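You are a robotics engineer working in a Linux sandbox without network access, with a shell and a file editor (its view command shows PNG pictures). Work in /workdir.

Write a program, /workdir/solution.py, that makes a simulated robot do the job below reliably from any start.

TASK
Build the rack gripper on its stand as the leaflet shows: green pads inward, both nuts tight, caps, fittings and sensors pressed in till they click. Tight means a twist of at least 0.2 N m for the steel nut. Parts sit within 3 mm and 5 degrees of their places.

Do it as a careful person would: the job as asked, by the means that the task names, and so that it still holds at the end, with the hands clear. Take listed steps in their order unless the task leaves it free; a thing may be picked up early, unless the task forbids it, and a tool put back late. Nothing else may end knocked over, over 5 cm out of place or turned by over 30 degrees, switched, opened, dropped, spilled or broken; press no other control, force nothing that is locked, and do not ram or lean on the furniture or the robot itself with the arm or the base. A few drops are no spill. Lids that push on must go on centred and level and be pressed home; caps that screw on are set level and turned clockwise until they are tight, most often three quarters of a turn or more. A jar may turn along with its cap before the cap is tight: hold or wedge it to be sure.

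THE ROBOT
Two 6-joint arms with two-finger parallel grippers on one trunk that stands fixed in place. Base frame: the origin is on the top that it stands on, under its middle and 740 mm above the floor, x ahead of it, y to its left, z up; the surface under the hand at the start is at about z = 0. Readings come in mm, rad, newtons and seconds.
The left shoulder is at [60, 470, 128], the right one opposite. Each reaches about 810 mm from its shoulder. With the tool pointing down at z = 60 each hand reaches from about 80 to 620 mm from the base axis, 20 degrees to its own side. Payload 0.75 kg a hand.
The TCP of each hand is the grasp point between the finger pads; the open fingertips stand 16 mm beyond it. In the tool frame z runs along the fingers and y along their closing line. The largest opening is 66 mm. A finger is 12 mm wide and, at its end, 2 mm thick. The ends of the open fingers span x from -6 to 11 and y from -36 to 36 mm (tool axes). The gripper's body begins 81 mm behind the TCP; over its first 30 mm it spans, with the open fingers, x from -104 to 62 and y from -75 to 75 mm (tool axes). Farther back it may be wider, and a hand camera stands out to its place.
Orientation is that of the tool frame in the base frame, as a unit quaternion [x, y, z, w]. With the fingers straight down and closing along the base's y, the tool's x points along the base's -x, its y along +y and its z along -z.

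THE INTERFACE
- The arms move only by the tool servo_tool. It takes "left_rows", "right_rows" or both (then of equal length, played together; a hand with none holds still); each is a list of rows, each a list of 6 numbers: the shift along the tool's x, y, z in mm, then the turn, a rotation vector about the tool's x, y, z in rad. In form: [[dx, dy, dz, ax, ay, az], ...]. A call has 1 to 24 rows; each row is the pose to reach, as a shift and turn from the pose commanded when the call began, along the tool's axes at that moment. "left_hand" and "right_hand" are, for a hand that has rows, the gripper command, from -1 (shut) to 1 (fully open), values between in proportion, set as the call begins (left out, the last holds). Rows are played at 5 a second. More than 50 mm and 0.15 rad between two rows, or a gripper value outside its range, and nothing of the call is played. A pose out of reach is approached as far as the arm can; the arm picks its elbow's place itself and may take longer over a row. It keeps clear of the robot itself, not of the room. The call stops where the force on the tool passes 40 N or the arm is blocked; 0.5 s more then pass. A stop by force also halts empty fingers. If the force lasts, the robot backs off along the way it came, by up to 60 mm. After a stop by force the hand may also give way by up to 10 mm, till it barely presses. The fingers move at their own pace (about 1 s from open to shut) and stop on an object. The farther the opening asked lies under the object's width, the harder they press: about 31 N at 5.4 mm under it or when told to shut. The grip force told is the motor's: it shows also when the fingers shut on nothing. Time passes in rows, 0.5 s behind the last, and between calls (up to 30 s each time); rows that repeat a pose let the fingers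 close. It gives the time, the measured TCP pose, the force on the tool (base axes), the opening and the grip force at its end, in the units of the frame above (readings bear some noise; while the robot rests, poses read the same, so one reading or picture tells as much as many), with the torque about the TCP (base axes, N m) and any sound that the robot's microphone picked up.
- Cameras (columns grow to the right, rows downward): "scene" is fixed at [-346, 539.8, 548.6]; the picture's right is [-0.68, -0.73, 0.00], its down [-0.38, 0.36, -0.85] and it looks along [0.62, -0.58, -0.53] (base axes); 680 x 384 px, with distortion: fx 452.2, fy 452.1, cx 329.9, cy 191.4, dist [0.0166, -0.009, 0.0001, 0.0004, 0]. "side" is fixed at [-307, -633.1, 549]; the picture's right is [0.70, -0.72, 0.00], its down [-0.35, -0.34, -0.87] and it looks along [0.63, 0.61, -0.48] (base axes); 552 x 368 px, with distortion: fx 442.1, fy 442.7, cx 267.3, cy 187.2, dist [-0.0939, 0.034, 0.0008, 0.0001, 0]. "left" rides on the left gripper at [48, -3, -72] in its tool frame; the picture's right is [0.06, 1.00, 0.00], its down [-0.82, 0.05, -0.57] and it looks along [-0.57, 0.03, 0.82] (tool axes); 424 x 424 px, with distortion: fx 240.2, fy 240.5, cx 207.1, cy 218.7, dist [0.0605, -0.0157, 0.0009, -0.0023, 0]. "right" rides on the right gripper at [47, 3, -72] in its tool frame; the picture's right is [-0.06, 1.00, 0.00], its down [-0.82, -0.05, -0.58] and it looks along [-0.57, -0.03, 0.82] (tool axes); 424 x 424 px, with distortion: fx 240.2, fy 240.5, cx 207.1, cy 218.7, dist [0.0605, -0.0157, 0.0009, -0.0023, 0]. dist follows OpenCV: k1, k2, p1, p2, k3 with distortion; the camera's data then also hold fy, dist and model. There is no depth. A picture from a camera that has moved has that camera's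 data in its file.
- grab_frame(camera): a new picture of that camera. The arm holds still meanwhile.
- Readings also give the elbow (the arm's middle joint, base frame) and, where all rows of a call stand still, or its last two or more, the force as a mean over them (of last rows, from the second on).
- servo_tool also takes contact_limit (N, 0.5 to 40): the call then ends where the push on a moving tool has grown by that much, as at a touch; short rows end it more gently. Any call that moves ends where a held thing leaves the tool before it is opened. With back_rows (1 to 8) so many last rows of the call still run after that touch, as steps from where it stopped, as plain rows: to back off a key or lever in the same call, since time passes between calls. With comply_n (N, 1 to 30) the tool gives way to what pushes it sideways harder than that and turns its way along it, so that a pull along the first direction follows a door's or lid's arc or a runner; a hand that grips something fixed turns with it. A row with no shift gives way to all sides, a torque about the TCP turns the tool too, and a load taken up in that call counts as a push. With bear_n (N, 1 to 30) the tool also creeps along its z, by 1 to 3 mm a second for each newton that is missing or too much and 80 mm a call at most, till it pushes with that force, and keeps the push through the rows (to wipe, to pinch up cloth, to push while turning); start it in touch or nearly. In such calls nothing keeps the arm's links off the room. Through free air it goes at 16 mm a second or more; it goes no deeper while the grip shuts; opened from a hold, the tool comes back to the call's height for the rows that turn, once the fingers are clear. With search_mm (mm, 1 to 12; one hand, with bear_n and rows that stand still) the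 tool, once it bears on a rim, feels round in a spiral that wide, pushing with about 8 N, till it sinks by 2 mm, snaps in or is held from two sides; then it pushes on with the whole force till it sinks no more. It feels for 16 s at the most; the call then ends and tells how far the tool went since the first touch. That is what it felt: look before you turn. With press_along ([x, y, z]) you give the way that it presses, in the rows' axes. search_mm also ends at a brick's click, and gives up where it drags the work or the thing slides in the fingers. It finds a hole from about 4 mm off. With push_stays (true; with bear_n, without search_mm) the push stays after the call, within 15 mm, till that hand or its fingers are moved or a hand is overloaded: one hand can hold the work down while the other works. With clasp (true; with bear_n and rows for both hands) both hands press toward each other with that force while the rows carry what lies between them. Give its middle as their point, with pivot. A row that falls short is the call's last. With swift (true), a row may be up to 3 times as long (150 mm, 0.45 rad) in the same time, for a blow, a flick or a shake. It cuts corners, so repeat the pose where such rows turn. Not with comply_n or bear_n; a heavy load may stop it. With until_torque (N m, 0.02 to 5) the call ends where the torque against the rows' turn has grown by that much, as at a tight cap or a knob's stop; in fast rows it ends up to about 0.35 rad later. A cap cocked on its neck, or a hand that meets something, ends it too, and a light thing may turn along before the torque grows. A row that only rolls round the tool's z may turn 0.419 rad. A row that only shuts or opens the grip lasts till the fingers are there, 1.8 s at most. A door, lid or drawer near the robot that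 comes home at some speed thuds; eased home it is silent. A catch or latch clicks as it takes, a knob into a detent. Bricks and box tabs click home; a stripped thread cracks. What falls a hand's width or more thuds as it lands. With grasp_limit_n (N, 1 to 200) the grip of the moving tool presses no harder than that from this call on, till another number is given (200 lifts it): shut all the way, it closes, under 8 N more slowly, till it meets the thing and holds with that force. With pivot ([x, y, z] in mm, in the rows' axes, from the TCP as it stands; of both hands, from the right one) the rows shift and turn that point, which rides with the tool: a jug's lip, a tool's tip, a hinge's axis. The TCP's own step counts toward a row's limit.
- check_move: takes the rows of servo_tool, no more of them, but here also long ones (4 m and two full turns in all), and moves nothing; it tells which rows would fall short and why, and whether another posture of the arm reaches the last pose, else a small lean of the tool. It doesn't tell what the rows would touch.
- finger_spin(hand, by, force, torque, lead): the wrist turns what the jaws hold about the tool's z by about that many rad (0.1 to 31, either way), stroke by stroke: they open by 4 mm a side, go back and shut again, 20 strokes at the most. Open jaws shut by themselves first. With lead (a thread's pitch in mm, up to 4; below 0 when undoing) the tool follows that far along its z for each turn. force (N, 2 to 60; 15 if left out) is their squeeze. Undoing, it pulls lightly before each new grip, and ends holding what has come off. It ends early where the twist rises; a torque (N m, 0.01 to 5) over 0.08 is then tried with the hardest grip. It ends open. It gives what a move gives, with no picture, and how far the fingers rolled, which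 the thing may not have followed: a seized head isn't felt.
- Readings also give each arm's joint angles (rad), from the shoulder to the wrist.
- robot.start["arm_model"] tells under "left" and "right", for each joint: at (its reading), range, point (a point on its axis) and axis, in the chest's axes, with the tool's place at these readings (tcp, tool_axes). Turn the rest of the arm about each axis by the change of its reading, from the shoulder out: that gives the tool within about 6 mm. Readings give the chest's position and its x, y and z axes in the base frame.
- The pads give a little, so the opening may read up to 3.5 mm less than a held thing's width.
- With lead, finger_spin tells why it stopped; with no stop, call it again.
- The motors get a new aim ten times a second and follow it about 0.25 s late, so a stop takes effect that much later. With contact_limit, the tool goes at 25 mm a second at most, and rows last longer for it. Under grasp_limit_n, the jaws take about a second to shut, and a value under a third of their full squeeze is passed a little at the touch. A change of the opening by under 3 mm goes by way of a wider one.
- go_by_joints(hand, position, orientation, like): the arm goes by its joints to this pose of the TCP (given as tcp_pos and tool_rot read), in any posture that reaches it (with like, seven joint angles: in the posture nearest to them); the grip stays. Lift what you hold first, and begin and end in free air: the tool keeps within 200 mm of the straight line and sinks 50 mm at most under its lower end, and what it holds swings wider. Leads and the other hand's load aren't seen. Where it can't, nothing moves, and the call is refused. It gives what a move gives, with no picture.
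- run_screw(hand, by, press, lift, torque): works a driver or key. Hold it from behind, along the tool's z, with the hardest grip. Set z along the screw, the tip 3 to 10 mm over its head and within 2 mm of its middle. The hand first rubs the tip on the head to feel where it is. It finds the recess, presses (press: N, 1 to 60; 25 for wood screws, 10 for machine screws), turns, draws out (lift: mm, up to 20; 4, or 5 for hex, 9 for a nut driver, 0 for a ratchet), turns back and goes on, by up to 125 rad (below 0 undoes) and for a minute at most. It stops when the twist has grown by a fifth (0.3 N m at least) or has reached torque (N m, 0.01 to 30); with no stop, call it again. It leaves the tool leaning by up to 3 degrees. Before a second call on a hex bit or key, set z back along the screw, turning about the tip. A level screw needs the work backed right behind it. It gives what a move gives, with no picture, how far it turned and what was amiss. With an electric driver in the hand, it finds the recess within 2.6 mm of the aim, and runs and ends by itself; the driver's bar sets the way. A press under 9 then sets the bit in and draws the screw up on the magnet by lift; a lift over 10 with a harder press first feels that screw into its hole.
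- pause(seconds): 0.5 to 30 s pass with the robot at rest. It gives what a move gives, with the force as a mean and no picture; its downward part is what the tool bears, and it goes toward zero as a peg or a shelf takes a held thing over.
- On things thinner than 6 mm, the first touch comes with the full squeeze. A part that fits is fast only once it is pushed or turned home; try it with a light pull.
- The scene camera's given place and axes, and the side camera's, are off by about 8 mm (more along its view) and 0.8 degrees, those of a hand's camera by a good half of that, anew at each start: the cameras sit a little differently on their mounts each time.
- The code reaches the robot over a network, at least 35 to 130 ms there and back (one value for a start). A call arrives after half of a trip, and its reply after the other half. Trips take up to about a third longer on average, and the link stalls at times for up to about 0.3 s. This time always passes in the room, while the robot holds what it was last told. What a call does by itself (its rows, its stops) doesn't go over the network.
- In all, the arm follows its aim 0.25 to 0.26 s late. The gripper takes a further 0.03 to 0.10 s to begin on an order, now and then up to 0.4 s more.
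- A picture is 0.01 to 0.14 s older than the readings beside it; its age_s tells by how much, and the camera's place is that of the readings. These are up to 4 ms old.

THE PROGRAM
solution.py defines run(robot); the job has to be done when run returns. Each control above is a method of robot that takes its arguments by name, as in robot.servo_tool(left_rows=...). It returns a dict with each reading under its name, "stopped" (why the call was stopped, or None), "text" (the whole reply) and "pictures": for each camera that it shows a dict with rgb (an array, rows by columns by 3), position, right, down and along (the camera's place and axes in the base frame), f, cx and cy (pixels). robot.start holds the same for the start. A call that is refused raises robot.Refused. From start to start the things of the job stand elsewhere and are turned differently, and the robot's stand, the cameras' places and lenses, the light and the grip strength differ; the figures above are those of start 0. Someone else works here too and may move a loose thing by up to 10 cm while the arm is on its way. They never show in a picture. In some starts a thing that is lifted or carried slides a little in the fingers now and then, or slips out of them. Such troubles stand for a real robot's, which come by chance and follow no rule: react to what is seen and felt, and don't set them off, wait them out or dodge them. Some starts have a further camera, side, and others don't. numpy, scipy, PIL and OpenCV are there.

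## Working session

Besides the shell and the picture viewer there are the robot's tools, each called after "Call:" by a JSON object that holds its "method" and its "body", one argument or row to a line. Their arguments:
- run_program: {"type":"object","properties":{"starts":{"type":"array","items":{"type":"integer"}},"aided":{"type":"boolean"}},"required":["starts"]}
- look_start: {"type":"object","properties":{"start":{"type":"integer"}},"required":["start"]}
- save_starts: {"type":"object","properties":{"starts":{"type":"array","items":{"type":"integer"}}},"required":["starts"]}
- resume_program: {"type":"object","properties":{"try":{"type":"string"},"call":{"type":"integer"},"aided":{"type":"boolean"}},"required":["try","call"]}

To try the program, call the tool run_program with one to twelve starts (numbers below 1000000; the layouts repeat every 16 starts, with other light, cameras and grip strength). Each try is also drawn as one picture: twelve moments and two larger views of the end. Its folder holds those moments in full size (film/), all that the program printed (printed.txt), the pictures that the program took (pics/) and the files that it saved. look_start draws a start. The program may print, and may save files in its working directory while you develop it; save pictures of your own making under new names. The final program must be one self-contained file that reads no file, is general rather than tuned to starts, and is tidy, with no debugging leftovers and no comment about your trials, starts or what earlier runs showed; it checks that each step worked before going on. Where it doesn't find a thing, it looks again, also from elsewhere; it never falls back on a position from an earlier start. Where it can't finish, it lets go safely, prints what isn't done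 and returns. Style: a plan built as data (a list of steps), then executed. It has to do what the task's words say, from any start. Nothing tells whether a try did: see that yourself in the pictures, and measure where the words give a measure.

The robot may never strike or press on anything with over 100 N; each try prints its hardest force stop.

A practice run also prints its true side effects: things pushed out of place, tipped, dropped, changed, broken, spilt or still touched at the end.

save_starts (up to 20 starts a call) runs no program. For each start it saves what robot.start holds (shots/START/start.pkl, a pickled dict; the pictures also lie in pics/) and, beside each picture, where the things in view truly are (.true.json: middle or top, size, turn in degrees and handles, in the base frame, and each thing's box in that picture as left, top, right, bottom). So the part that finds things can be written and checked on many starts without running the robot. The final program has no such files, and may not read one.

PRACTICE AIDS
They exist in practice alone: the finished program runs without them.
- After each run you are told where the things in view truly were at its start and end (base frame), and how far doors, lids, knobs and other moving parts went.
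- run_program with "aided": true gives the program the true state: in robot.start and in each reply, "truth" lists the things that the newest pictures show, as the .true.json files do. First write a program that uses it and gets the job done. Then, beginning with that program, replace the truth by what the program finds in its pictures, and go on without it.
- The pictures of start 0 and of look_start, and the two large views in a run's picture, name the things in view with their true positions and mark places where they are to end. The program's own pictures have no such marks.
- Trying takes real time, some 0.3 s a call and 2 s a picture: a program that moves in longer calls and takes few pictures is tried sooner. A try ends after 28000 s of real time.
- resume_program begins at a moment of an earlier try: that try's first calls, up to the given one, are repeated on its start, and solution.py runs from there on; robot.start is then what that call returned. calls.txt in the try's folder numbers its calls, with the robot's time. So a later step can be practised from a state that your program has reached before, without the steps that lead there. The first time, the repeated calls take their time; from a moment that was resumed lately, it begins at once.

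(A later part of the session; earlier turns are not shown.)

```bash
cd /workdir/dev; cat work.py
```

```text
# ---------------------------------------------------------------- picking and placing

LYING = spread(1.0, (0.05, 0.05, 1.0))
SEATED = spread((0.5, 0.5, 0.3), (0.3, 0.3, 0.6))
ANYHOW = spread((2, 2, 3), 3)
RIGID = spread(0.2, 0.3)
SNAPPING = (CAP, FITTING, SENSOR)


def downward(arm):
    return (-arm.tool()[2, :3]).tolist()


def missing(bench, part):
    """Notes that a part is not where it was, and gives the trouble to raise."""
    bench.lose(part, part.kind.middle(part.frame))
    return Trouble(f"the {part.kind.name} is not where it was")


def hover(bench, way, witness, doubt):
    """Brings the open hand over a part; tells whether it sees a witness of its place: the part itself, or one fixed on it."""
    bench.travel(way.arm, way.lookout(), way.grip.opening(16))
    shot = bench.shoot(way.arm)
    bench.sight_guides(shot)
    bench.tracker.loosen(witness, doubt)
    if not bench.sight(shot, witness, 0.35):
        return False
    bench.sight_around(shot, way.part.frame[:3, 3], way.part)
    return True


def take_hold(bench, way, witness):
    """Comes down on a part and shuts the fingers on it; gives its frame in the tool's, or None if it was not there."""
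    arm, part = way.arm, way.part
    rim = min(carry(part.frame, part.kind.shape.points)[:, 2].max() - carry(way.over_part(0), PAD)[2], 16) + 10
    for height in (rim + 10, rim + 3):
        arm.step(way.over_part(height))
    if not bench.sight(bench.shoot(arm), witness, 0.35):
        return None
    for above in ((), (rim + 10, rim + 3)):
        for height in (*above, rim - 2, rim / 2, 2, 0):
            arm.step(way.over_part(height))
        miss = arm.settle(way.over_part(0), within=(1.5, 1.3, 1.5), tries=3)
        say('pick miss', miss)
        if (miss < 2.5).all():
            break
    if not bench.sight(bench.shoot(arm), witness, 0.25):
        return None
    held, arm.grip = inverse(arm.tool()) @ part.frame @ way.turn_at_start, way.grip
    arm.shut()
    if arm.holds_load():
        return held
    arm.release(way.grip.opening(16))
    return None


def pick(bench, way):
    """Picks up a loose part and measures how it sits in the fingers, which have centred it between them."""
    arm, part = way.arm, way.part
    held = take_hold(bench, way, part) if hover(bench, way, part, on_table(part.frame, LYING)) else None
    if held is None:
        raise missing(bench, part)
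    slip = difference(pose(PAD), held @ way.grasp @ pose(PAD))
    held = nudge(pose(PAD), slip * (1, 0, 1, 0, 1, 0)) @ pose(-PAD) @ inverse(way.grasp)
    bench.tracker.put(part, held, about_pads(held, spread((0.6, 0.3, 0.8), (0.6, 1.0, 0.6))), carrier=arm)
    arm.load = part
    arm.step(raised(arm.tool(), 30))
    bench.sight_load(bench.shoot(arm))


class Placing:
    """Brings the part in a hand onto a seat that is given from a base, or onto the table."""

    def __init__(self, bench, arm, base, seat):
        self.bench, self.arm, self.part, self.base, self.seat = bench, arm, arm.load, base, seat
        up, pinch = seat[2, :3], arm.grip.pinch
        self.foot = pinch - (pinch @ up - (self.part.kind.shape.points @ up).min()) * up

    def goal(self, height):
        return raised(self.base.frame @ self.seat if self.base else self.seat, height) @ inverse(self.part.frame)

    def point(self):
        return carry(self.part.frame, self.foot)

    def height(self):
        return (carry(self.arm.tool(), self.point()) - carry(self.goal(0), self.point()))[2]

    def step(self, height):
        self.arm.step(self.goal(height), self.point())

    def look(self, pressed=False):
        """Measures the part in the hand and its seat anew; tells whether the part was seen."""
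        shot = self.bench.shoot(self.arm, pressed)
        seen = self.bench.sight_load(shot)
        if self.base and self.base.kind in (JAW, FINGER):
            self.bench.tracker.loosen(self.base, spread((1, 0.3, 0.1), (0.1, 0.3, 0.3)))
        self.bench.sight_guides(shot, self.base)
        return seen

    def check_hold(self, planned):
        """Makes sure that the hand still has room at the seat if the part has slid from its planned frame in the fingers."""
        slide = difference(planned @ pose(self.arm.grip.pinch), self.part.frame @ pose(self.arm.grip.pinch))
        if norm(slide[:3]) > 4 or np.degrees(norm(slide[3:])) > 4:
            say('   SLID', slide * (1, 1, 1, 57, 57, 57))
            if Handling(self.bench, self.part).cheapest(self.arm, [(0, self.goal(3), None)], 15, self.arm.grip, 8)[0] == np.inf:
                raise Trouble(f"the {self.part.kind.name} has slid too far in the fingers")

    def align(self, height, planned):
        """Comes down to a height over the seat in steps, which keeps the joints sliding one way, and looks in between."""
        self.check_hold(planned)
        self.bench.travel(self.arm, self.goal(height + 32))
        for attempt in range(4):
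            for heights in ((18, 12), (8, 5, 2.5, 0)):
                if not (self.look() or self.look()):
                    raise Trouble(f"the {self.part.kind.name} is not seen in the fingers")
                self.check_hold(planned)
                for above in heights:
                    self.step(height + above)
            miss = self.arm.miss(self.goal(height), self.point())
            say('align miss', miss)
            if (miss < (1.0 + 0.3 * attempt, 4.0, 1.5)).all():
                break
            self.step(height + 28)

    def push(self, force, rows=3, **options):
        self.arm.play([self.arm.aim] * rows, bear_n=force, press_along=downward(self.arm), **options)
        say('push at', round(self.height(), 1), self.arm.miss(self.goal(0), self.point()))

    def lower(self, floor, stride=3.0, patience=2):
        """Comes down in short steps until the part has stopped so many times in a row, or nearly to a floor."""
        stalls = 0
        while stalls < patience and self.height() > floor + 1:
            before = self.height()
            self.step(max(before - stride, floor))
            stalls = stalls + 1 if before - self.height() < 0.8 else 0
        say('lowered to', round(self.height(), 1), self.arm.miss(self.goal(0), self.point()))

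    def astray(self):
        across, _, turned_off = self.arm.miss(self.goal(0), self.point())
        return across > 4.5 or turned_off > 5.5

    def within(self, depth):
        return self.height() < depth and not self.astray()

    def feel_in(self, depth, force, floor):
        """Lowers the part and feels for the way in; tells whether it has clicked or is seen less than some mm over its seat."""
        self.bench.sounds.clear()
        self.lower(floor)
        for _ in range(3):
            if not (self.bench.clicked() or self.height() < depth or self.astray()):
                self.push(force, search_mm=3)
        if self.part.kind in SNAPPING and self.within(depth) and not self.bench.clicked():
            self.push(25, rows=10)
        if self.bench.clicked() or not self.within(depth):
            return self.bench.clicked()
        seen = self.look(pressed=True)
        say('seen at', seen, round(self.height(), 1), self.arm.miss(self.goal(0), self.point()))
        return seen and self.within(depth + 3)

    def insert(self, planned, entry, depth, force, floor=-1.5):
        for _ in range(4):
            self.align(entry + 2, planned)
            if self.feel_in(depth, force, floor):
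                return
            self.arm.rise(entry + 15 - self.height())
        raise Trouble(f"the {self.part.kind.name} did not go in")

    def let_go(self, doubt, height=0.0):
        arm, part = self.arm, self.part
        opening, arm.load = self.bench.room_to_open(arm, part), None
        self.bench.tracker.put(part, raised(self.seat, height), doubt, base=self.base)
        arm.release(opening)
        arm.rise(max(part.kind.height + 15, 50))


def set_down(bench, arm, frame):
    """Sets the part in a hand on the table, eases the arm before the fingers open, and sees that the part stays."""
    placing, part, planned = Placing(bench, arm, None, frame), arm.load, arm.load.frame
    bench.travel(arm, placing.goal(35))
    placing.look()
    placing.check_hold(planned)
    for height in (20, 12, 7):
        placing.step(height)
    placing.lower(3)
    placing.lower(-3.5, 2.0, 1)
    arm.play([arm.relaxed()] * 3)
    arm.load = None
    arm.release(arm.grip.opening(5))
    placing.let_go(on_table(frame, spread((2, 2, 0.2), (0.05, 0.05, 2))))
    seen = bench.sight(bench.shoot(arm), part)
    say('   set down', seen); truth(bench, part, True)
    if not seen:
        raise missing(bench, part)


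def carry_to_spot(bench, way):
    """Carries a part to a spot on the table; one that was turned over on the way is identified anew."""
    part, turned_over = way.part, abs(tilt_of(way.part.frame) - tilt_of(way.end)) > 45
    pick(bench, way)
    Placing(bench, way.arm, None, way.end).check_hold(inverse(way.grasp))
    set_down(bench, way.arm, way.end)
    if turned_over and not part.kind.repeats:
        bench.loose.remove(part)
        identify(bench, part.kind, part.frame)


def put_aside(bench, part):
    handling = Handling(bench, part)
    way = first_permitted(bench, handling.transfers(handling.spots(part.kind.rest_near(part.frame), 4), 15, False))
    if way is None:
        raise Trouble(f"no way was found to move the {part.kind.name} aside")
    carry_to_spot(bench, way)


def put_back(bench, arm):
    """Sets the part in a hand on the table in whichever rest the hand can reach, upright if it can."""
    handling, part = Handling(bench, arm.load), arm.load
    options = [(cost + 20 * (index > 0), end @ inverse(part.frame), end) for index, rest in enumerate(part.kind.rests)
               for cost, end in handling.ends(handling.spots(rest))]
    end = handling.cheapest(arm, options, 15, arm.grip, 8)[2]
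    if end is None:
        spot = handling.spots(pose())[0][1]
        end = pose(spot[:3, 3]) @ part.kind.on_table(tool_down(-70 * np.sign(arm.shoulder[1])) @ part.frame[:3, :3])
    set_down(bench, arm, end)


def neighbours(bench, part, within):
    """The smaller loose parts that stand on a part or this near to it, the nearest first."""
    gaps = {other: clearance(carry(other.frame, other.kind.shape.points), [(part.kind.shape, part.frame)], within)
            for other in bench.loose if other is not part and other.kind.grips[0].width <= part.kind.grips[0].width}
    return sorted((other for other, gap in gaps.items() if gap < within), key=gaps.get)


def fetch(bench, step):
    """Picks up a part for a step, by way of a spot between the arms if need be; what is in its way is put aside first."""
    base, rise = bench.built[step.base], step.entry + 8
    for _ in range(7):
        if not any(part.kind is step.kind for part in bench.loose) and not search(bench, step.kind):
            raise Trouble(f"no {step.kind.name} was found")
        parts, ends = [part for part in bench.loose if part.kind is step.kind], [(0, base.frame @ step.seat)]
        direct = [way for part in parts if tilt_of(part.frame) < 45 for way in Handling(bench, part).transfers(ends, rise, True)]
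        way = (first_permitted(bench, [way for way in direct if way.cost < 7])
               or first_permitted(bench, direct + [way for part in parts for way in Handling(bench, part).relays(ends, rise)]))
        in_the_way = neighbours(bench, way.part, 5) if way else neighbours(bench, parts[0], 60)
        if way: say('way', way in direct, way.arm.side, way.cost, 'lean', tilt_of(way.grasp @ pose(rotation=DOWN)), 'yaw', yaw_of(way.end @ way.grasp @ pose(rotation=DOWN)), way.part.frame[:3, 3], way.end[:3, 3], [o.kind.name for o in in_the_way])
        if in_the_way:
            put_aside(bench, in_the_way[0])
        elif way in direct:
            seat = inverse(base.frame) @ way.end
            pick(bench, way)
            return Placing(bench, way.arm, base, seat), inverse(way.grasp)
        elif way:
            carry_to_spot(bench, way)
        else:
            bench.misses.append(step.kind.middle(parts[0].frame)[:2])
            bench.lose(parts[0], step.kind.middle(parts[0].frame))
            break
    raise Trouble(f"no way was found to carry the {step.kind.name}")


# ---------------------------------------------------------------- the actions

ROLL_RANGE = 2.85
FINGER_SEAT = upright(45, 0, 21.5)
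CAP_SEAT = upright(-8.5, 0, 10)


def on_its_seat(bench, part, shots):
    """Tells whether one of some pictures shows a mounted part within a few mm and degrees of where it should be."""
    for shot in shots:
        match = max((bench.find(shot, part, slack) for slack in (0.0, ANYHOW)), key=lambda match: match.score)
        off = np.abs(difference(bench.tracker.expect(shot, part)[0], match.frame)) * (1, 1, 1, 1, 1, part.kind.repeats > 0)
        say('   CHECK', round(match.score, 2), match.count, off * (1, 1, 1, 57, 57, 57))
        if match.count > 25 and match.score > 0.36 and (off < (5, 3.5, 4, 0.14, 0.14, 0.14)).all():
            bench.sight(shot, part)
            return True
    return False


def review(bench, name, shots=()):
    """Makes sure that a mounted part sits on its seat; if it does not, it counts as lost."""
    part = bench.built[name]
    middle = part.kind.middle(part.frame)
    if not on_its_seat(bench, part, chain(shots, islice(look_closely(bench, middle), 3))):
        bench.take_back(name)
        bench.lost.append((part.kind, middle))
        raise Trouble(f"the {name} is not on its seat")


def finish(bench, step, placing, doubt=SEATED, height=0.0):
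    bench.loose.remove(placing.part)
    bench.built[step.name] = placing.part
    placing.let_go(doubt, height)
    shot = bench.shoot(placing.arm)
    bench.sight_guides(shot)
    review(bench, step.name, [shot])


def mount(bench, step):
    placing, planned = fetch(bench, step)
    placing.insert(planned, step.entry, 3.2 if step.kind is COVER else 4.5, 8 if step.kind is FINGER else 12)
    finish(bench, step, placing)


def best_hold(bench, name):
    """The best way to take hold of a mounted part where it is, rather with the arm that is already there."""
    part = bench.built[name]
    ways = Handling(bench, part).transfers([(0, part.frame)], 15, True)
    if not ways:
        raise Trouble(f"no way was found to take hold of the {name}")
    return min(ways, key=lambda way: way.cost + 2 * way.arm.parked)


def centre(bench, step):
    """Slides a jaw along its runner to its place, if it is not there."""
    jaw, base = bench.built[step.name], bench.built[step.base]
    finger, cap = (step.name.replace("jaw", name) for name in ("finger", "cap"))
    witness = finger if finger in bench.built else step.name

    def take_along():
        if finger in bench.built:
            bench.tracker.put(bench.built[finger], FINGER_SEAT, RIGID, base=jaw)
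            bench.tracker.put(bench.built[cap], CAP_SEAT, RIGID, base=bench.built[finger])

    for _ in range(5):
        way = best_hold(bench, step.name)
        if not hover(bench, way, bench.built[witness], spread((2.5, 0.3, 0.1), (0.1, 0.1, 0.5))):
            review(bench, witness)
        seen = bench.built[witness].frame @ (inverse(FINGER_SEAT) if witness == finger else pose())
        arm, off = way.arm, carry(inverse(base.frame @ step.seat), seen[:3, 3])[0]
        say('jaw off', off, way.arm.side, way.cost); truth(bench, step)
        bench.tracker.put(jaw, step.seat @ pose((off, 0, 0)), SEATED, base=base)
        take_along()
        if abs(off) < 1.4:
            return
        bench.travel(arm, way.lookout(), way.grip.opening(16))
        held = take_hold(bench, way, bench.built[witness])
        if held is None:
            continue
        for _ in range(5):
            seat = base.frame @ step.seat
            off = carry(inverse(seat), (arm.tool() @ held)[:3, 3])[0]
            say('  off', off)
            if abs(off) < 0.7:
                break
            arm.step(pose(-off * seat[:3, 0]) @ arm.tool())
        bench.tracker.put(jaw, step.seat @ pose((off, 0, 0)), SEATED, base=base)
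        take_along()
        arm.release(bench.room_to_open(arm, jaw))
        arm.rise(80)
    raise Trouble(f"the {step.name} did not slide to its place")


def start_on_its_stud(bench, step):
    placing, planned = fetch(bench, step)
    placing.insert(planned, step.entry, 5.0, 6, 6.0)
    finish(bench, step, placing, spread((0.5, 0.5, 2), 0.5), 6.0)


def tighten(bench, step):
    """Turns a nut stroke by stroke until it resists, then slowly up to its torque."""
    nut, base, way, axis = bench.built[step.name], bench.built[step.base], best_hold(bench, step.name), PAD * (0, 0, 1)
    arm, resists = way.arm, False

    def goal(height):
        return pose(carry(base.frame @ step.seat, (0, 0, height)), tool_down(yaw_of(arm.tool() @ pose(rotation=DOWN)))) @ pose(-axis)

    bench.travel(arm, way.over_part(50))
    for _ in range(16):
        arm.roll(-ROLL_RANGE, opening=way.grip.opening(11))
        shot = bench.shoot(arm)
        bench.sight(shot, base)
        bench.tracker.loosen(nut, spread((0.1, 0.1, 1.5), 0.1))
        bench.sight(shot, nut)
        gap = carry(inverse(base.frame @ step.seat), nut.frame[:3, 3])[2]
        say('nut gap', gap)
        for height in (30, 22, 16, 12):
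            arm.step(goal(max(gap, 0) + height), axis)
        say(arm.settle(goal(max(gap, 0) + 11), axis, (1.5, 2.0, 2.0), 3))
        arm.shut()
        if resists:
            stopped = not arm.roll(arm.aim[5] + 1.0, 0.045, until_torque=0.3)
        else:
            stopped = not arm.roll(ROLL_RANGE, until_torque=0.15)
        say('   M', arm.torque, 'q5', arm.joints[5], 'axis', carry(arm.tool(), axis))
        arm.release(way.grip.opening(7))
        arm.rise(30)
        if stopped and resists and gap < 2:
            return
        resists = stopped
    raise Trouble(f"the {step.name} did not get tight")


def plug_in(bench, step):
    placing, planned = fetch(bench, step)
    placing.insert(planned, step.entry, 1.5, 8)
    finish(bench, step, placing)


def press_home(bench, step):
    """Presses on a part with the shut fingertips, unless it has clicked and stayed in."""
    part = bench.built[step.name]
    for force in (20, 24, 28):
        if bench.clicked():
            return
        way = best_hold(bench, step.name)
        if not hover(bench, way, part, RIGID):
            review(bench, step.name)
        arm, rotation = way.arm, way.over_part(0)[:3, :3]
        tip = np.array([3.5 - 3 * np.clip(6 * rotation[2, 0], -1, 1), 0, 16])
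        arm.shut()
        for height in (25, 16, 10, 6, 4):
            arm.step(pose(carry(part.frame, (0, 0, part.kind.height + height)), rotation) @ pose(-tip), tip)
        arm.play([arm.aim] * 12, bear_n=force, press_along=downward(arm))
        arm.rise(50)
    if not bench.clicked():
        raise Trouble(f"the {step.name} did not click")
```

```bash
cd /workdir/dev; cat plan.py
```

```text
# ---------------------------------------------------------------- the plan

TROUBLES_PER_STEP = 6


class Step:
    """An action on a part whose seat is given from a base and which starts to enter that seat so many mm above it."""

    def __init__(self, action, name=None, kind=None, base=None, seat=None, entry=0.0):
        self.action, self.name, self.kind, self.base, self.seat, self.entry = action, name, kind, base, seat, entry

    def __str__(self):
        return self.action.__name__.replace("_", " ") + (f": {self.name}" if self.name else "")


def both(actions, kind, base, seat, entry=0.0):
    return [Step(action, f"{end} {kind.name}", kind, base.format(end), seat(k), entry)
            for end, k in (("left", -1), ("right", 1)) for action in actions]


def jaw_seat(k):
    return upright(23.5 * k, 0, 8, 90 - 90 * k)


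PLAN = [Step(find_stand),
        Step(survey),
        Step(mount, "wrist plate", PLATE, "stand", upright(0, 0, 34), 46),
        Step(mount, "housing", HOUSING, "stand", upright(0, 0, 44, 180), 36),
        Step(mount, "pinion", PINION, "housing", upright(0, 0, 8), 8),
        *both([mount], JAW, "housing", jaw_seat, 10),
        *both([centre], JAW, "housing", jaw_seat),
        Step(mount, "cover", COVER, "stand", upright(0, 0, 62), 18),
        *both([start_on_its_stud, tighten], NUT, "stand", lambda k: upright(-28 * k, 0, 70), 10),
        *both([mount], FINGER, "{} jaw", lambda k: FINGER_SEAT, 19.5),
        *both([plug_in, press_home], CAP, "{} finger", lambda k: CAP_SEAT, 9.5),
        *both([centre], JAW, "housing", jaw_seat),
        *both([plug_in, press_home], FITTING, "housing", lambda k: upright(70 * k, -42, 4), 8.5),
        *both([plug_in, press_home], SENSOR, "housing", lambda k: upright(70 * k, 42, 2), 11)]


def empty_hands(bench):
    """Sets down whatever a hand still holds, and notes where a part has left it."""
    for arm in bench.arms:
        if arm.load and arm.holds_load():
            put_back(bench, arm)
        elif arm.load:
            part, arm.load = arm.load, None
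            bench.lose(part, carry(arm.tool(), PAD))


def restore_order(bench, step):
    """After a trouble: empties the hands, looks for lost parts and sees that a finger still stands ready for its cap."""
    empty_hands(bench)
    while bench.lost:
        search(bench, *bench.lost.pop())
    if step.kind is CAP and step.name not in bench.built:
        review(bench, step.base)


def withdraw(bench):
    """Leaves the work with empty hands, as far as the arms can."""
    for action in [empty_hands] * 2 + [Bench.make_way] * 2:
        try:
            action(bench)
        except (Trouble, bench.robot.Refused) as trouble:
            print(f"While withdrawing: {trouble}")


def run(robot):
    robot = Counted(robot)
    bench = restore(robot, RESUME) if RESUME else Bench(robot)
    troubles, in_order = Counter(), True
    while pending := [step for step in PLAN[:UPTO] if step not in bench.done]:
        step = pending[0]
        say('#####', step)
        try:
            if in_order:
                step.action(bench, step)
                bench.done.append(step)
                truth(bench, step); checkpoint(bench, str(step)); bench.glances = None
            else:
                restore_order(bench, step)
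            in_order = True
        except (Trouble, robot.Refused) as trouble:
            print(f"{step}: {trouble}")
            say('TROUBLE', trouble); truth(bench, step, True); checkpoint(bench, 'trouble')
            troubles[step] += 1
            in_order = False
            if troubles[step] == TROUBLES_PER_STEP:
                break
    withdraw(bench)
    print("Not done: " + ", ".join(map(str, pending)) if pending else "The gripper is built.")
```

```bash
cd /workdir/dev; cat core.py shape.py view.py parts.py
```

```text
import re
from collections import Counter
from functools import cache
from itertools import chain, islice

import numpy as np
import cv2
from scipy.ndimage import distance_transform_edt
from scipy.spatial.transform import Rotation

FULL_OPENING = 66.0


# ---------------------------------------------------------------- geometry

def turn(vector):
    return cv2.Rodrigues(np.asarray(vector, float))[0]


def turn_vector(rotation):
    return Rotation.from_matrix(rotation).as_rotvec()


def about(axis, degrees):
    return turn(np.eye(3)["xyz".index(axis)] * np.radians(degrees))


def pose(position=(0, 0, 0), rotation=None):
    result = np.eye(4)
    result[:3, 3] = position
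    if rotation is not None:
        result[:3, :3] = rotation
    return result


def upright(x, y, z=0.0, yaw=0.0):
    return pose((x, y, z), about("z", yaw))


def raised(frame, height):
    return pose((0, 0, height)) @ frame


def inverse(frame):
    return pose(-frame[:3, :3].T @ frame[:3, 3], frame[:3, :3].T)


def carry(frame, points):
    return np.asarray(points, float) @ frame[:3, :3].T + frame[:3, 3]


def nudge(frame, step):
    """The frame shifted by step[:3] and turned by step[3:], both along its own axes."""
    return frame @ pose(step[:3], turn(step[3:]))


def difference(frame, other):
    """The step that nudges frame onto other."""
    relative = inverse(frame) @ other
    return np.r_[relative[:3, 3], turn_vector(relative[:3, :3])]


def yaw_of(frame):
    return np.degrees(np.arctan2(frame[1, 0] - frame[0, 1], frame[0, 0] + frame[1, 1]))


def tilt_of(frame):
    return np.degrees(np.arccos(np.clip(frame[2, 2], -1, 1)))


def wrap(degrees, period=360.0):
    return (degrees + period / 2) % period - period / 2


def norm(vector):
    return float(np.linalg.norm(vector))


def first(items):
    return items[0]


def adjoint(frame):
    """Turns a nudge along the frame's axes into the same motion as shift at the origin and turn."""
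    rotation, result = frame[:3, :3], np.zeros((6, 6))
    result[:3, :3] = result[3:, 3:] = rotation
    result[:3, 3:] = np.cross(frame[:3, 3], rotation.T).T
    return result


def camera_frame(picture):
    left, _, right = np.linalg.svd(np.array([picture["right"], picture["down"], picture["along"]], float).T)
    return pose(picture["position"], left @ right)


# ---------------------------------------------------------------- shapes

def box(x0, x1, y0, y1, z0, z1):
    return ("box", x0, x1, y0, y1, z0, z1)


def slab(length, width, z0, z1, x=0.0, y=0.0):
    return box(x - length / 2, x + length / 2, y - width / 2, y + width / 2, z0, z1)


def rod(diameter, z0, z1, x=0.0, y=0.0):
    return ("rod", x, y, diameter / 2, z0, z1)


class Shape:
    """A body made of boxes and upright rods, with the edges that it shows to a camera."""

    def __init__(self, solids, marks=(), step=2.5):
        self.boxes = np.array([s[1:] for s in solids if s[0] == "box"], float).reshape(-1, 6)
        self.rods = np.array([s[1:] for s in solids if s[0] == "rod"], float).reshape(-1, 5)
        self.step = step
        points, tangents, across = [], [], []
        for outline, is_mark in [(s, False) for s in solids] + [(m, True) for m in marks]:
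            for p, t, a in self._edges(outline, is_mark):
                points.append(p)
                tangents.append(t)
                across.append(a * (not is_mark))
        points, tangents, across = map(np.concatenate, (points, tangents, across))
        other = np.cross(tangents, across)
        filled = sum(self.holds(points + 0.1 * (i * across + j * other)).astype(int) for i in (-1, 1) for j in (-1, 1))
        keep = (filled % 2 == 1) | ~across.any(1)
        self.points, self.tangents = points[keep], tangents[keep]
        flanks = [np.c_[np.tile(r[:3], (len(t), 1)), r[3] + t * (r[4] - r[3])]
                  for r in self.rods for t in [self._spread(r[4] - r[3], 0.6)]]
        self.flanks = np.concatenate(flanks) if flanks else np.zeros((0, 4))
        self.low, self.high = points.min(0), points.max(0)

    def _spread(self, length, share=1.0):
        count = max(1, round(length / (self.step * share)))
        return (np.arange(count) + 0.5) / count

    def _edges(self, outline, top_only):
        if outline[0] == "rod":
            _, x, y, radius, z0, z1 = outline
            for z in (z1,) if top_only else (z0, z1):
                angle = 2 * np.pi * self._spread(max(2 * np.pi * radius, 12 * self.step * 0.6), 0.6)
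                out = np.c_[np.cos(angle), np.sin(angle), 0 * angle]
                yield [x, y, z] + radius * out, np.cross([0, 0, 1.0], out), out
            return
        limits = np.reshape(outline[1:], (3, 2)).astype(float)
        for axis in (0, 1) if top_only else (0, 1, 2):
            one, two = [k for k in range(3) if k != axis]
            for i in (0, 1):
                for j in (1,) if top_only else (0, 1):
                    t = self._spread(limits[axis, 1] - limits[axis, 0])
                    p = np.zeros((len(t), 3))
                    p[:, axis] = limits[axis, 0] + t * (limits[axis, 1] - limits[axis, 0])
                    p[:, one], p[:, two] = limits[one, i], limits[two, j]
                    yield p, np.tile(np.eye(3)[axis], (len(t), 1)), np.tile(np.eye(3)[one], (len(t), 1))

    def gap(self, points):
        """Distance of points from the body, zero inside it."""
        p = points[:, None]
        outside = np.maximum(np.maximum(self.boxes[:, 0::2] - p, p - self.boxes[:, 1::2]), 0)
        radial = np.linalg.norm(p[..., :2] - self.rods[:, :2], axis=2) - self.rods[:, 2]
        axial = np.maximum(self.rods[:, 3] - p[..., 2], p[..., 2] - self.rods[:, 4])
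        return np.c_[np.linalg.norm(outside, axis=2), np.hypot(np.maximum(radial, 0), np.maximum(axial, 0))].min(1)

    def holds(self, points):
        return self.gap(points) == 0

    def corners(self):
        """The corners of each solid."""
        angles = np.linspace(0, 2 * np.pi, 12, endpoint=False)
        return ([[(x, y, z) for x in limits[:2] for y in limits[2:4] for z in limits[4:]] for limits in self.boxes]
                + [[(x + r * np.cos(a), y + r * np.sin(a), z) for a in angles for z in ends] for x, y, r, *ends in self.rods])

    def hides(self, points, eye, grow=-0.2):
        """Which points lie behind the body, grown by some mm, as seen from the eye."""
        start, way = points[:, None], (eye - points)[:, None] + 1e-9
        a, b = (self.boxes[:, 0::2] - grow - start) / way, (self.boxes[:, 1::2] + grow - start) / way
        hidden = (np.maximum(np.minimum(a, b).max(2), 0) < np.minimum(np.maximum(a, b).min(2), 1)).any(1)
        offset = start[..., :2] - self.rods[:, :2]
        square = (way[..., :2] ** 2).sum(2)
        middle = -(offset * way[..., :2]).sum(2) / square
        half = np.sqrt(np.maximum(middle ** 2 - ((offset ** 2).sum(2) - (self.rods[:, 2] + grow) ** 2) / square, 0))
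        a, b = (self.rods[:, 3] - grow - start[..., 2]) / way[..., 2], (self.rods[:, 4] + grow - start[..., 2]) / way[..., 2]
        enter = np.maximum(np.maximum(middle - half, np.minimum(a, b)), 0)
        leave = np.minimum(np.minimum(middle + half, np.maximum(a, b)), 1)
        return hidden | (enter < leave).any(1)

    def outline(self, eye):
        """All edge points and their tangents, the flanks of the rods as seen from the eye included."""
        toward = eye[:2] - self.flanks[:, :2]
        angle = np.arctan2(toward[:, 1], toward[:, 0])
        side = np.arccos(np.minimum(self.flanks[:, 2] / (np.linalg.norm(toward, axis=1) + 1e-9), 1))
        flanks = [np.c_[self.flanks[:, :2] + self.flanks[:, 2:3] * np.c_[np.cos(a), np.sin(a)], self.flanks[:, 3]]
                  for a in (angle - side, angle + side)]
        return (np.concatenate([self.points] + flanks),
                np.concatenate([self.tangents, np.tile([0, 0, 1.0], (2 * len(self.flanks), 1))]))


# ---------------------------------------------------------------- pictures

def spread(shift, degrees):
    """The covariance of a pose known within these shifts (mm) and turns (degrees) along its own axes."""
    return np.diag(np.r_[np.broadcast_to(shift, 3), np.radians(np.broadcast_to(degrees, 3))] ** 2)


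class Match:
    """Where a body lies in a camera's frame, how exactly the picture tells that, and how well its edges agree."""

    def __init__(self, frame, information, score, count):
        self.frame, self.information, self.score, self.count = frame, information, score, count


class View:
    """An undistorted picture at twice its resolution, in which bodies are matched by their edges."""

    BINS = 12

    def __init__(self, picture):
        height, width = picture["rgb"].shape[:2]
        self.focus = np.array([picture["f"], picture.get("fy", picture["f"])], float)
        self.centre = np.array([picture["cx"], picture["cy"]], float)
        lens = np.array([[self.focus[0], 0, self.centre[0]], [0, self.focus[1], self.centre[1]], [0, 0, 1]])
        u, v = cv2.initUndistortRectifyMap(lens, np.array(picture.get("dist", np.zeros(5)), float), None,
                                           np.diag([2, 2, 1.0]) @ lens, (2 * width, 2 * height), cv2.CV_32FC1)
        fine = cv2.remap(picture["rgb"].astype(np.float32), u, v, cv2.INTER_CUBIC, borderMode=cv2.BORDER_REPLICATE)
        self.inside = ((u > 1) & (v > 1) & (u < width - 2) & (v < height - 2))[::2, ::2]
        self.free = self.inside.copy()
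        fine = cv2.GaussianBlur(fine, (0, 0), 1.1)
        self.rgb = np.ascontiguousarray(fine[::2, ::2])
        du, dv = cv2.Sobel(fine, -1, 1, 0, scale=0.25), cv2.Sobel(fine, -1, 0, 1, scale=0.25)
        total = np.ones((1, 3), np.float32)
        self.tensor = cv2.merge([cv2.transform(a * b, total) for a, b in ((du, du), (du, dv), (dv, dv))])
        self.noise = float(np.sqrt(np.median(self.tensor[::7, ::7, 0] + self.tensor[::7, ::7, 2]))) + 0.3
        self._responses = None

    def pixels(self, points):
        return points[..., :2] / np.maximum(points[..., 2:], 1) * self.focus + self.centre

    def rays(self, pixels):
        flat = (np.asarray(pixels, float) - self.centre) / self.focus
        return np.concatenate([flat, np.ones(flat.shape[:-1] + (1,))], -1)

    def shows(self, pixels):
        u, v = np.round(pixels).astype(int).T
        height, width = self.free.shape
        return (u >= 0) & (v >= 0) & (u < width) & (v < height) & self.free[v.clip(0, height - 1), u.clip(0, width - 1)]

    def strength(self, tensor, normals):
        """How clearly the picture has an edge across these normals, from 0 to 1, and its slope."""
        across = np.maximum(tensor[..., 0] * normals[..., 0] ** 2 + tensor[..., 2] * normals[..., 1] ** 2
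                            + 2 * tensor[..., 1] * normals[..., 0] * normals[..., 1], 0)
        aligned = across / (tensor[..., 0] + tensor[..., 2] + 1e-3)
        return across / (across + (2.5 * self.noise + 1) ** 2) * aligned ** 4, np.sqrt(across)

    def edges(self, shape, frame, screens=()):
        """The edge points of a body that the camera sees, with their pixels and normals."""
        eye = inverse(frame)[:3, 3]
        points, tangents = shape.outline(eye)
        seen = carry(frame, points)
        pixels = self.pixels(seen)
        along = self.pixels(seen + 0.1 * tangents @ frame[:3, :3].T) - pixels
        length = np.linalg.norm(along, axis=1)
        keep = np.flatnonzero(self.shows(pixels) & (seen[:, 2] > 20) & (length * seen[:, 2] > 0.03 * self.focus[0]))
        keep = keep[~shape.hides(points[keep], eye)]
        for screen, place, grow in screens:
            back = inverse(place)
            keep = keep[~screen.hides(carry(back, seen[keep]), back[:3, 3], grow)]
        return points[keep], pixels[keep], along[keep, ::-1] * [-1, 1] / length[keep, None]

    def candidates(self, pixels, normals, reach, count):
        """The offsets and strengths of the clearest edges along each normal."""
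        steps = np.arange(-reach - 0.5, reach + 0.51, 0.5)
        lines = pixels[:, None] + steps[:, None] * normals[:, None]
        at = (2 * lines).astype(np.float32)
        strength, slope = self.strength(cv2.remap(self.tensor, at[..., 0], at[..., 1], cv2.INTER_LINEAR), normals[:, None])
        before, here, after = slope[:, :-2], slope[:, 1:-1], slope[:, 2:]
        peak = (here >= before) & (here > after) & self.shows(lines[:, 1:-1].reshape(-1, 2)).reshape(here.shape)
        offsets = steps[1:-1] + 0.25 * (before - after) / np.minimum(before - 2 * here + after, -1e-6) * peak
        strength = strength[:, 1:-1] * peak
        best = np.argsort(-strength, axis=1)[:, :count]
        return np.take_along_axis(offsets, best, 1), np.take_along_axis(strength, best, 1)

    def slopes(self, frame, points, normals):
        """How far each edge point moves along its normal for each of the six nudges of the frame."""
        seen = carry(frame, points)
        pull = normals * self.focus / seen[:, 2:]
        pull = np.c_[pull, -(pull * seen[:, :2]).sum(1) / seen[:, 2]] @ frame[:3, :3]
        return np.c_[pull, np.cross(points, pull)]

    def responses(self):
        if self._responses is None:
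            tensor = cv2.GaussianBlur(self.tensor, (0, 0), 1.0)[::2, ::2]
            angles = np.pi * np.arange(self.BINS) / self.BINS
            self._responses = np.array([
                cv2.GaussianBlur(self.strength(tensor, np.array([np.cos(a), np.sin(a)], np.float32))[0] * self.free, (0, 0), 1.0)
                for a in angles], np.float32)
        return self._responses

    def slide(self, shape, frame, reach, screens=()):
        """Slides a body's outline over the picture; gives the best score and the frame that has it."""
        _, pixels, normals = self.edges(shape, frame, screens)
        if len(pixels) < 12:
            return 0.0, frame
        pick = np.linspace(0, len(pixels) - 1, min(len(pixels), 160)).astype(int)
        bins = np.round(np.arctan2(normals[pick, 1], normals[pick, 0]) * self.BINS / np.pi).astype(int) % self.BINS
        responses = self.responses()
        height, width = responses.shape[1:]
        total = np.zeros((2 * reach + 1, 2 * reach + 1), np.float32)
        for k, (u, v) in zip(bins, np.round(pixels[pick]).astype(int)):
            u0, v0, u1, v1 = max(u - reach, 0), max(v - reach, 0), min(u + reach + 1, width), min(v + reach + 1, height)
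            total[v0 - v + reach:v1 - v + reach, u0 - u + reach:u1 - u + reach] += responses[k, v0:v1, u0:u1]
        v, u = np.unravel_index(total.argmax(), total.shape)
        old, new = self.rays([pixels.mean(0), pixels.mean(0) + (u - reach, v - reach)])
        return float(total[v, u]) / len(pick), pose(rotation=turn(np.cross(old / norm(old), new / norm(new)))) @ frame

    def match(self, shape, guess, covariance, screens=(), start=None, reaches=(8, 3, 2), tries=48):
        """Fits a body to the picture near a guess of its frame that has this covariance."""
        frame, prior = guess if start is None else start, np.linalg.inv(covariance)
        random = np.random.default_rng(0)
        for round_, reach in enumerate(reaches):
            points, pixels, normals = self.edges(shape, frame, screens)
            if len(points) < 12:
                return Match(guess, np.zeros((6, 6)), 0.0, 0)
            offsets, strengths = self.candidates(pixels, normals, reach, 5 if reach > 3 else 2)
            slopes = self.slopes(frame, points, normals)
            share = 1 / np.sqrt(1 + (len(points) / 60) ** 2)
            back = difference(frame, guess)
            steps = np.zeros((1, 6))
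            if round_ == 0 and tries > 1:
                within = np.linalg.inv(prior + slopes.T @ slopes / len(points) / (0.45 * reach) ** 2)
                steps = np.r_[steps, random.standard_normal((tries - 1, 6)) @ np.linalg.cholesky(within).T]
            squares = (slopes[:, :, None] * slopes[:, None]).reshape(-1, 36)
            for blur in np.geomspace(max(0.3 * reach, 0.5), 0.5, 7 if round_ == 0 else 4):
                misses = offsets - (steps @ slopes.T)[..., None]
                near = strengths * np.exp(-0.5 * (misses / blur) ** 2)
                weights = near / (near.sum(2, keepdims=True) + 0.2) * share / blur ** 2
                information = (weights.sum(2) @ squares).reshape(-1, 6, 6)
                steps = np.linalg.solve(information + prior, ((weights * offsets).sum(2) @ slopes + prior @ back)[..., None])[..., 0]
            scores = (strengths * np.exp(-0.5 * ((offsets - (steps @ slopes.T)[..., None]) / 0.7) ** 2)).max(2).mean(1)
            best = np.argmax(scores * len(points) * share - 0.25 * (((steps - back) @ prior) * (steps - back)).sum(1))
            frame = nudge(frame, steps[best])
        return Match(frame, information[best], float(scores[best]), len(points))

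    def locate(self, shape, guess, covariance, screens=(), coarse=None):
        """Fits a body whose frame is known within this covariance, from as many first guesses as that calls for."""
        points, pixels, normals = self.edges(shape, guess, screens)
        if len(points) < 12:
            return self.match(shape, guess, covariance, screens)
        slopes = self.slopes(guess, points, normals)
        doubt = lambda rows: np.sqrt((rows @ covariance * rows).sum(1).mean())
        if doubt(slopes) < 3:
            return self.match(shape, guess, covariance, screens, reaches=(int(np.clip(3 * doubt(slopes) + 1, 4, 9)), 3, 2))
        unshifted = doubt(slopes - normals @ np.linalg.lstsq(normals, slopes, rcond=None)[0])
        steps = np.random.default_rng(0).standard_normal((int(np.clip(4 * unshifted ** 2, 1, 60)), 6)) @ np.linalg.cholesky(covariance).T
        steps[0] = 0
        reach = int(np.clip(4.5 * doubt(slopes), 8, 60))
        starts = sorted((self.slide(coarse or shape, nudge(guess, step), reach, screens) for step in steps), key=lambda s: -s[0])
        matches = [self.match(shape, guess, covariance, screens, start, (8, 4, 2, 2)) for _, start in starts[:3]]
        return max(matches, key=lambda match: match.score * match.count ** 0.5)


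# ---------------------------------------------------------------- the parts

BOTH = (-1, 1)
TIPPED = (about("y", 90), about("y", 180))
SIDEWAYS = (about("x", 90), about("x", -90))


class Grip:
    """Where the pads meet a part, how wide it is there, and by which yaw their closing line is off its y axis."""

    def __init__(self, pinch, width, yaw=0):
        self.pinch, self.width, self.yaw = np.array(pinch, float), width, yaw

    def fits(self, opening):
        return -4 < opening - self.width < 2

    def opening(self, spare):
        return min(self.width + spare, FULL_OPENING)


class Kind:
    """A kind of part: its shape, how often it repeats in a full turn (0 if round), its grips and its rests on the table.

    The first grip is the one to mount it with; the first rest is upright and the others follow from the ways it may fall.
    A part with teeth shows only a share of the edges of its plain shape.
    """

    def __init__(self, name, solids, marks=(), repeats=1, grips=(), falls=(), step=2.0, share=1.0):
        self.name, self.repeats, self.grips, self.share = name, repeats, grips, share
        self.shape, self.coarse = Shape(solids, marks, step), Shape(solids, marks, 2.5 * step)
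        self.height = self.shape.high[2]
        self.rests = [pose()] + [self.on_table(rotation) for rotation in falls]

    def on_table(self, rotation):
        """The frame in which the part, turned this way, touches the table around the origin."""
        points = self.shape.points @ rotation.T
        return pose(-np.r_[(points.min(0) + points.max(0))[:2] / 2, points[:, 2].min()], rotation)

    def turned(self, frame):
        """The frames in which the part looks the same as in this one."""
        return [frame @ upright(0, 0, 0, yaw) for yaw in np.arange(0, 360, 360 / (self.repeats or 24))]

    def rest_near(self, frame):
        return max(self.rests, key=lambda rest: max(rest[2, :3] @ same[2, :3] for same in self.turned(frame)))

    def middle(self, frame):
        return carry(frame, (self.shape.low + self.shape.high) / 2)


STAND = Kind("stand", [slab(200, 120, 4, 14), slab(79.5, 45.4, 14, 34)] + [rod(5.8, 34, 80, 28 * k) for k in BOTH], [], 2, step=3.5)
PLATE = Kind("wrist plate", [slab(84, 50, 0, 10)], [rod(7.2, 0, 10, 28 * k) for k in BOTH], 2,
             [Grip((x, 0, 6.5), 50) for x in (0, 22)], step=2.5)
COVER = Kind("cover", [slab(92, 52, 0, 8)], [rod(7.3, 0, 8, 28 * k) for k in BOTH] + [rod(16, 0, 8)], 2,
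             [Grip((x, 0, 6.5), 52) for x in (0, 22)], step=2.5)
HOUSING = Kind("housing",
               [slab(180, 52, 0, 7.8), rod(4.9, 7.8, 15.6)]
               + [s for k in BOTH for s in (box(-90, 90, *sorted((19.1 * k, 26 * k)), 7.8, 18), slab(4.2, 38.2, 7.8, 18, 87.9 * k),
                                            slab(28.4, 11.8, 7.8, 18, 25.5 * k))]
               + [slab(27.6, 28.8, 0, 12.7, 69.8 * i, 40.4 * j) for i in BOTH for j in BOTH],
               [rod(7.4, 0, 18, 28 * k) for k in BOTH]
               + [rod(d, 0, 12.7, 70 * i, 42 * j) for i in BOTH for j in BOTH for d in (22.8, 18.1, 10.8 if j > 0 else 7.9)],
               1, [Grip((0, 0, 11), 52)], step=3.0)
JAW = Kind("jaw", [box(26.5, 58.5, -18.5, 18.5, 0, 21.5), box(-58.5, 26.5, 8.5, 18.5, 0, 9.5),
                   slab(10, 10, 21.5, 30.5, 36.5), rod(6, 30.5, 39.5, 36.5)], [], 1,
           [Grip((33, 0, 19), 37), Grip((42.5, 0, 17), 32, 90), Grip((5, 13.5, 6.5), 10)], SIDEWAYS, share=0.9)
FINGER = Kind("finger", [box(-20.5, 20.5, -12, 12, 0, 10), box(14, 20.5, -12, 12, 10, 75.5), box(3.5, 20.5, -12, 12, 75.5, 79),
                         box(9.7, 14, -11.4, 11.4, 45.7, 75.5)], [slab(10.6, 10.6, 0, 10, -8.5)], 1,
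              [Grip((-7, 0, 6.5), 24), Grip((15, 0, 55), 24), Grip((12, 0, 75), 17, 90)],
              (about("y", 90), about("y", -109.2), *SIDEWAYS))
PINION = Kind("pinion", [rod(14, 0, 19.8)], [rod(14, 0, 10), rod(12, 0, 21), rod(5.5, 0, 0)], 0,
              [Grip((0, 0, 17.5), 14), Grip((0, 0, 10), 14)], TIPPED, 1.5, 0.8)
NUT = Kind("nut", [rod(12, 0, 3.5), rod(27.1, 3.5, 16)], [rod(6.6, 0, 16)] * 4, 0, [Grip((0, 0, 9), 27)], TIPPED)
CAP = Kind("cap", [rod(16.3, 0, 14.6)], [rod(12.3, 0, 16.6), rod(7, 0, 0)], 0, [Grip((0, 0, 10), 16), Grip((0, 0, 7.5), 16)], TIPPED, 1.5)
FITTING = Kind("fitting", [rod(6.6, 0, 8.5), rod(17.1, 8.5, 20.8), rod(15.2, 20.8, 28)], [rod(6.1, 0, 28)], 0,
               [Grip((0, 0, 18.5), 17), Grip((0, 0, 14), 17)], TIPPED, 1.5)
SENSOR = Kind("sensor", [rod(9.6, 0, 11), rod(17, 11, 15), rod(12.9, 15, 39.7)], [rod(12.9, 0, 33)], 0,
              [Grip((0, 0, 24), 13)], [about("y", 95)], 1.5)
```

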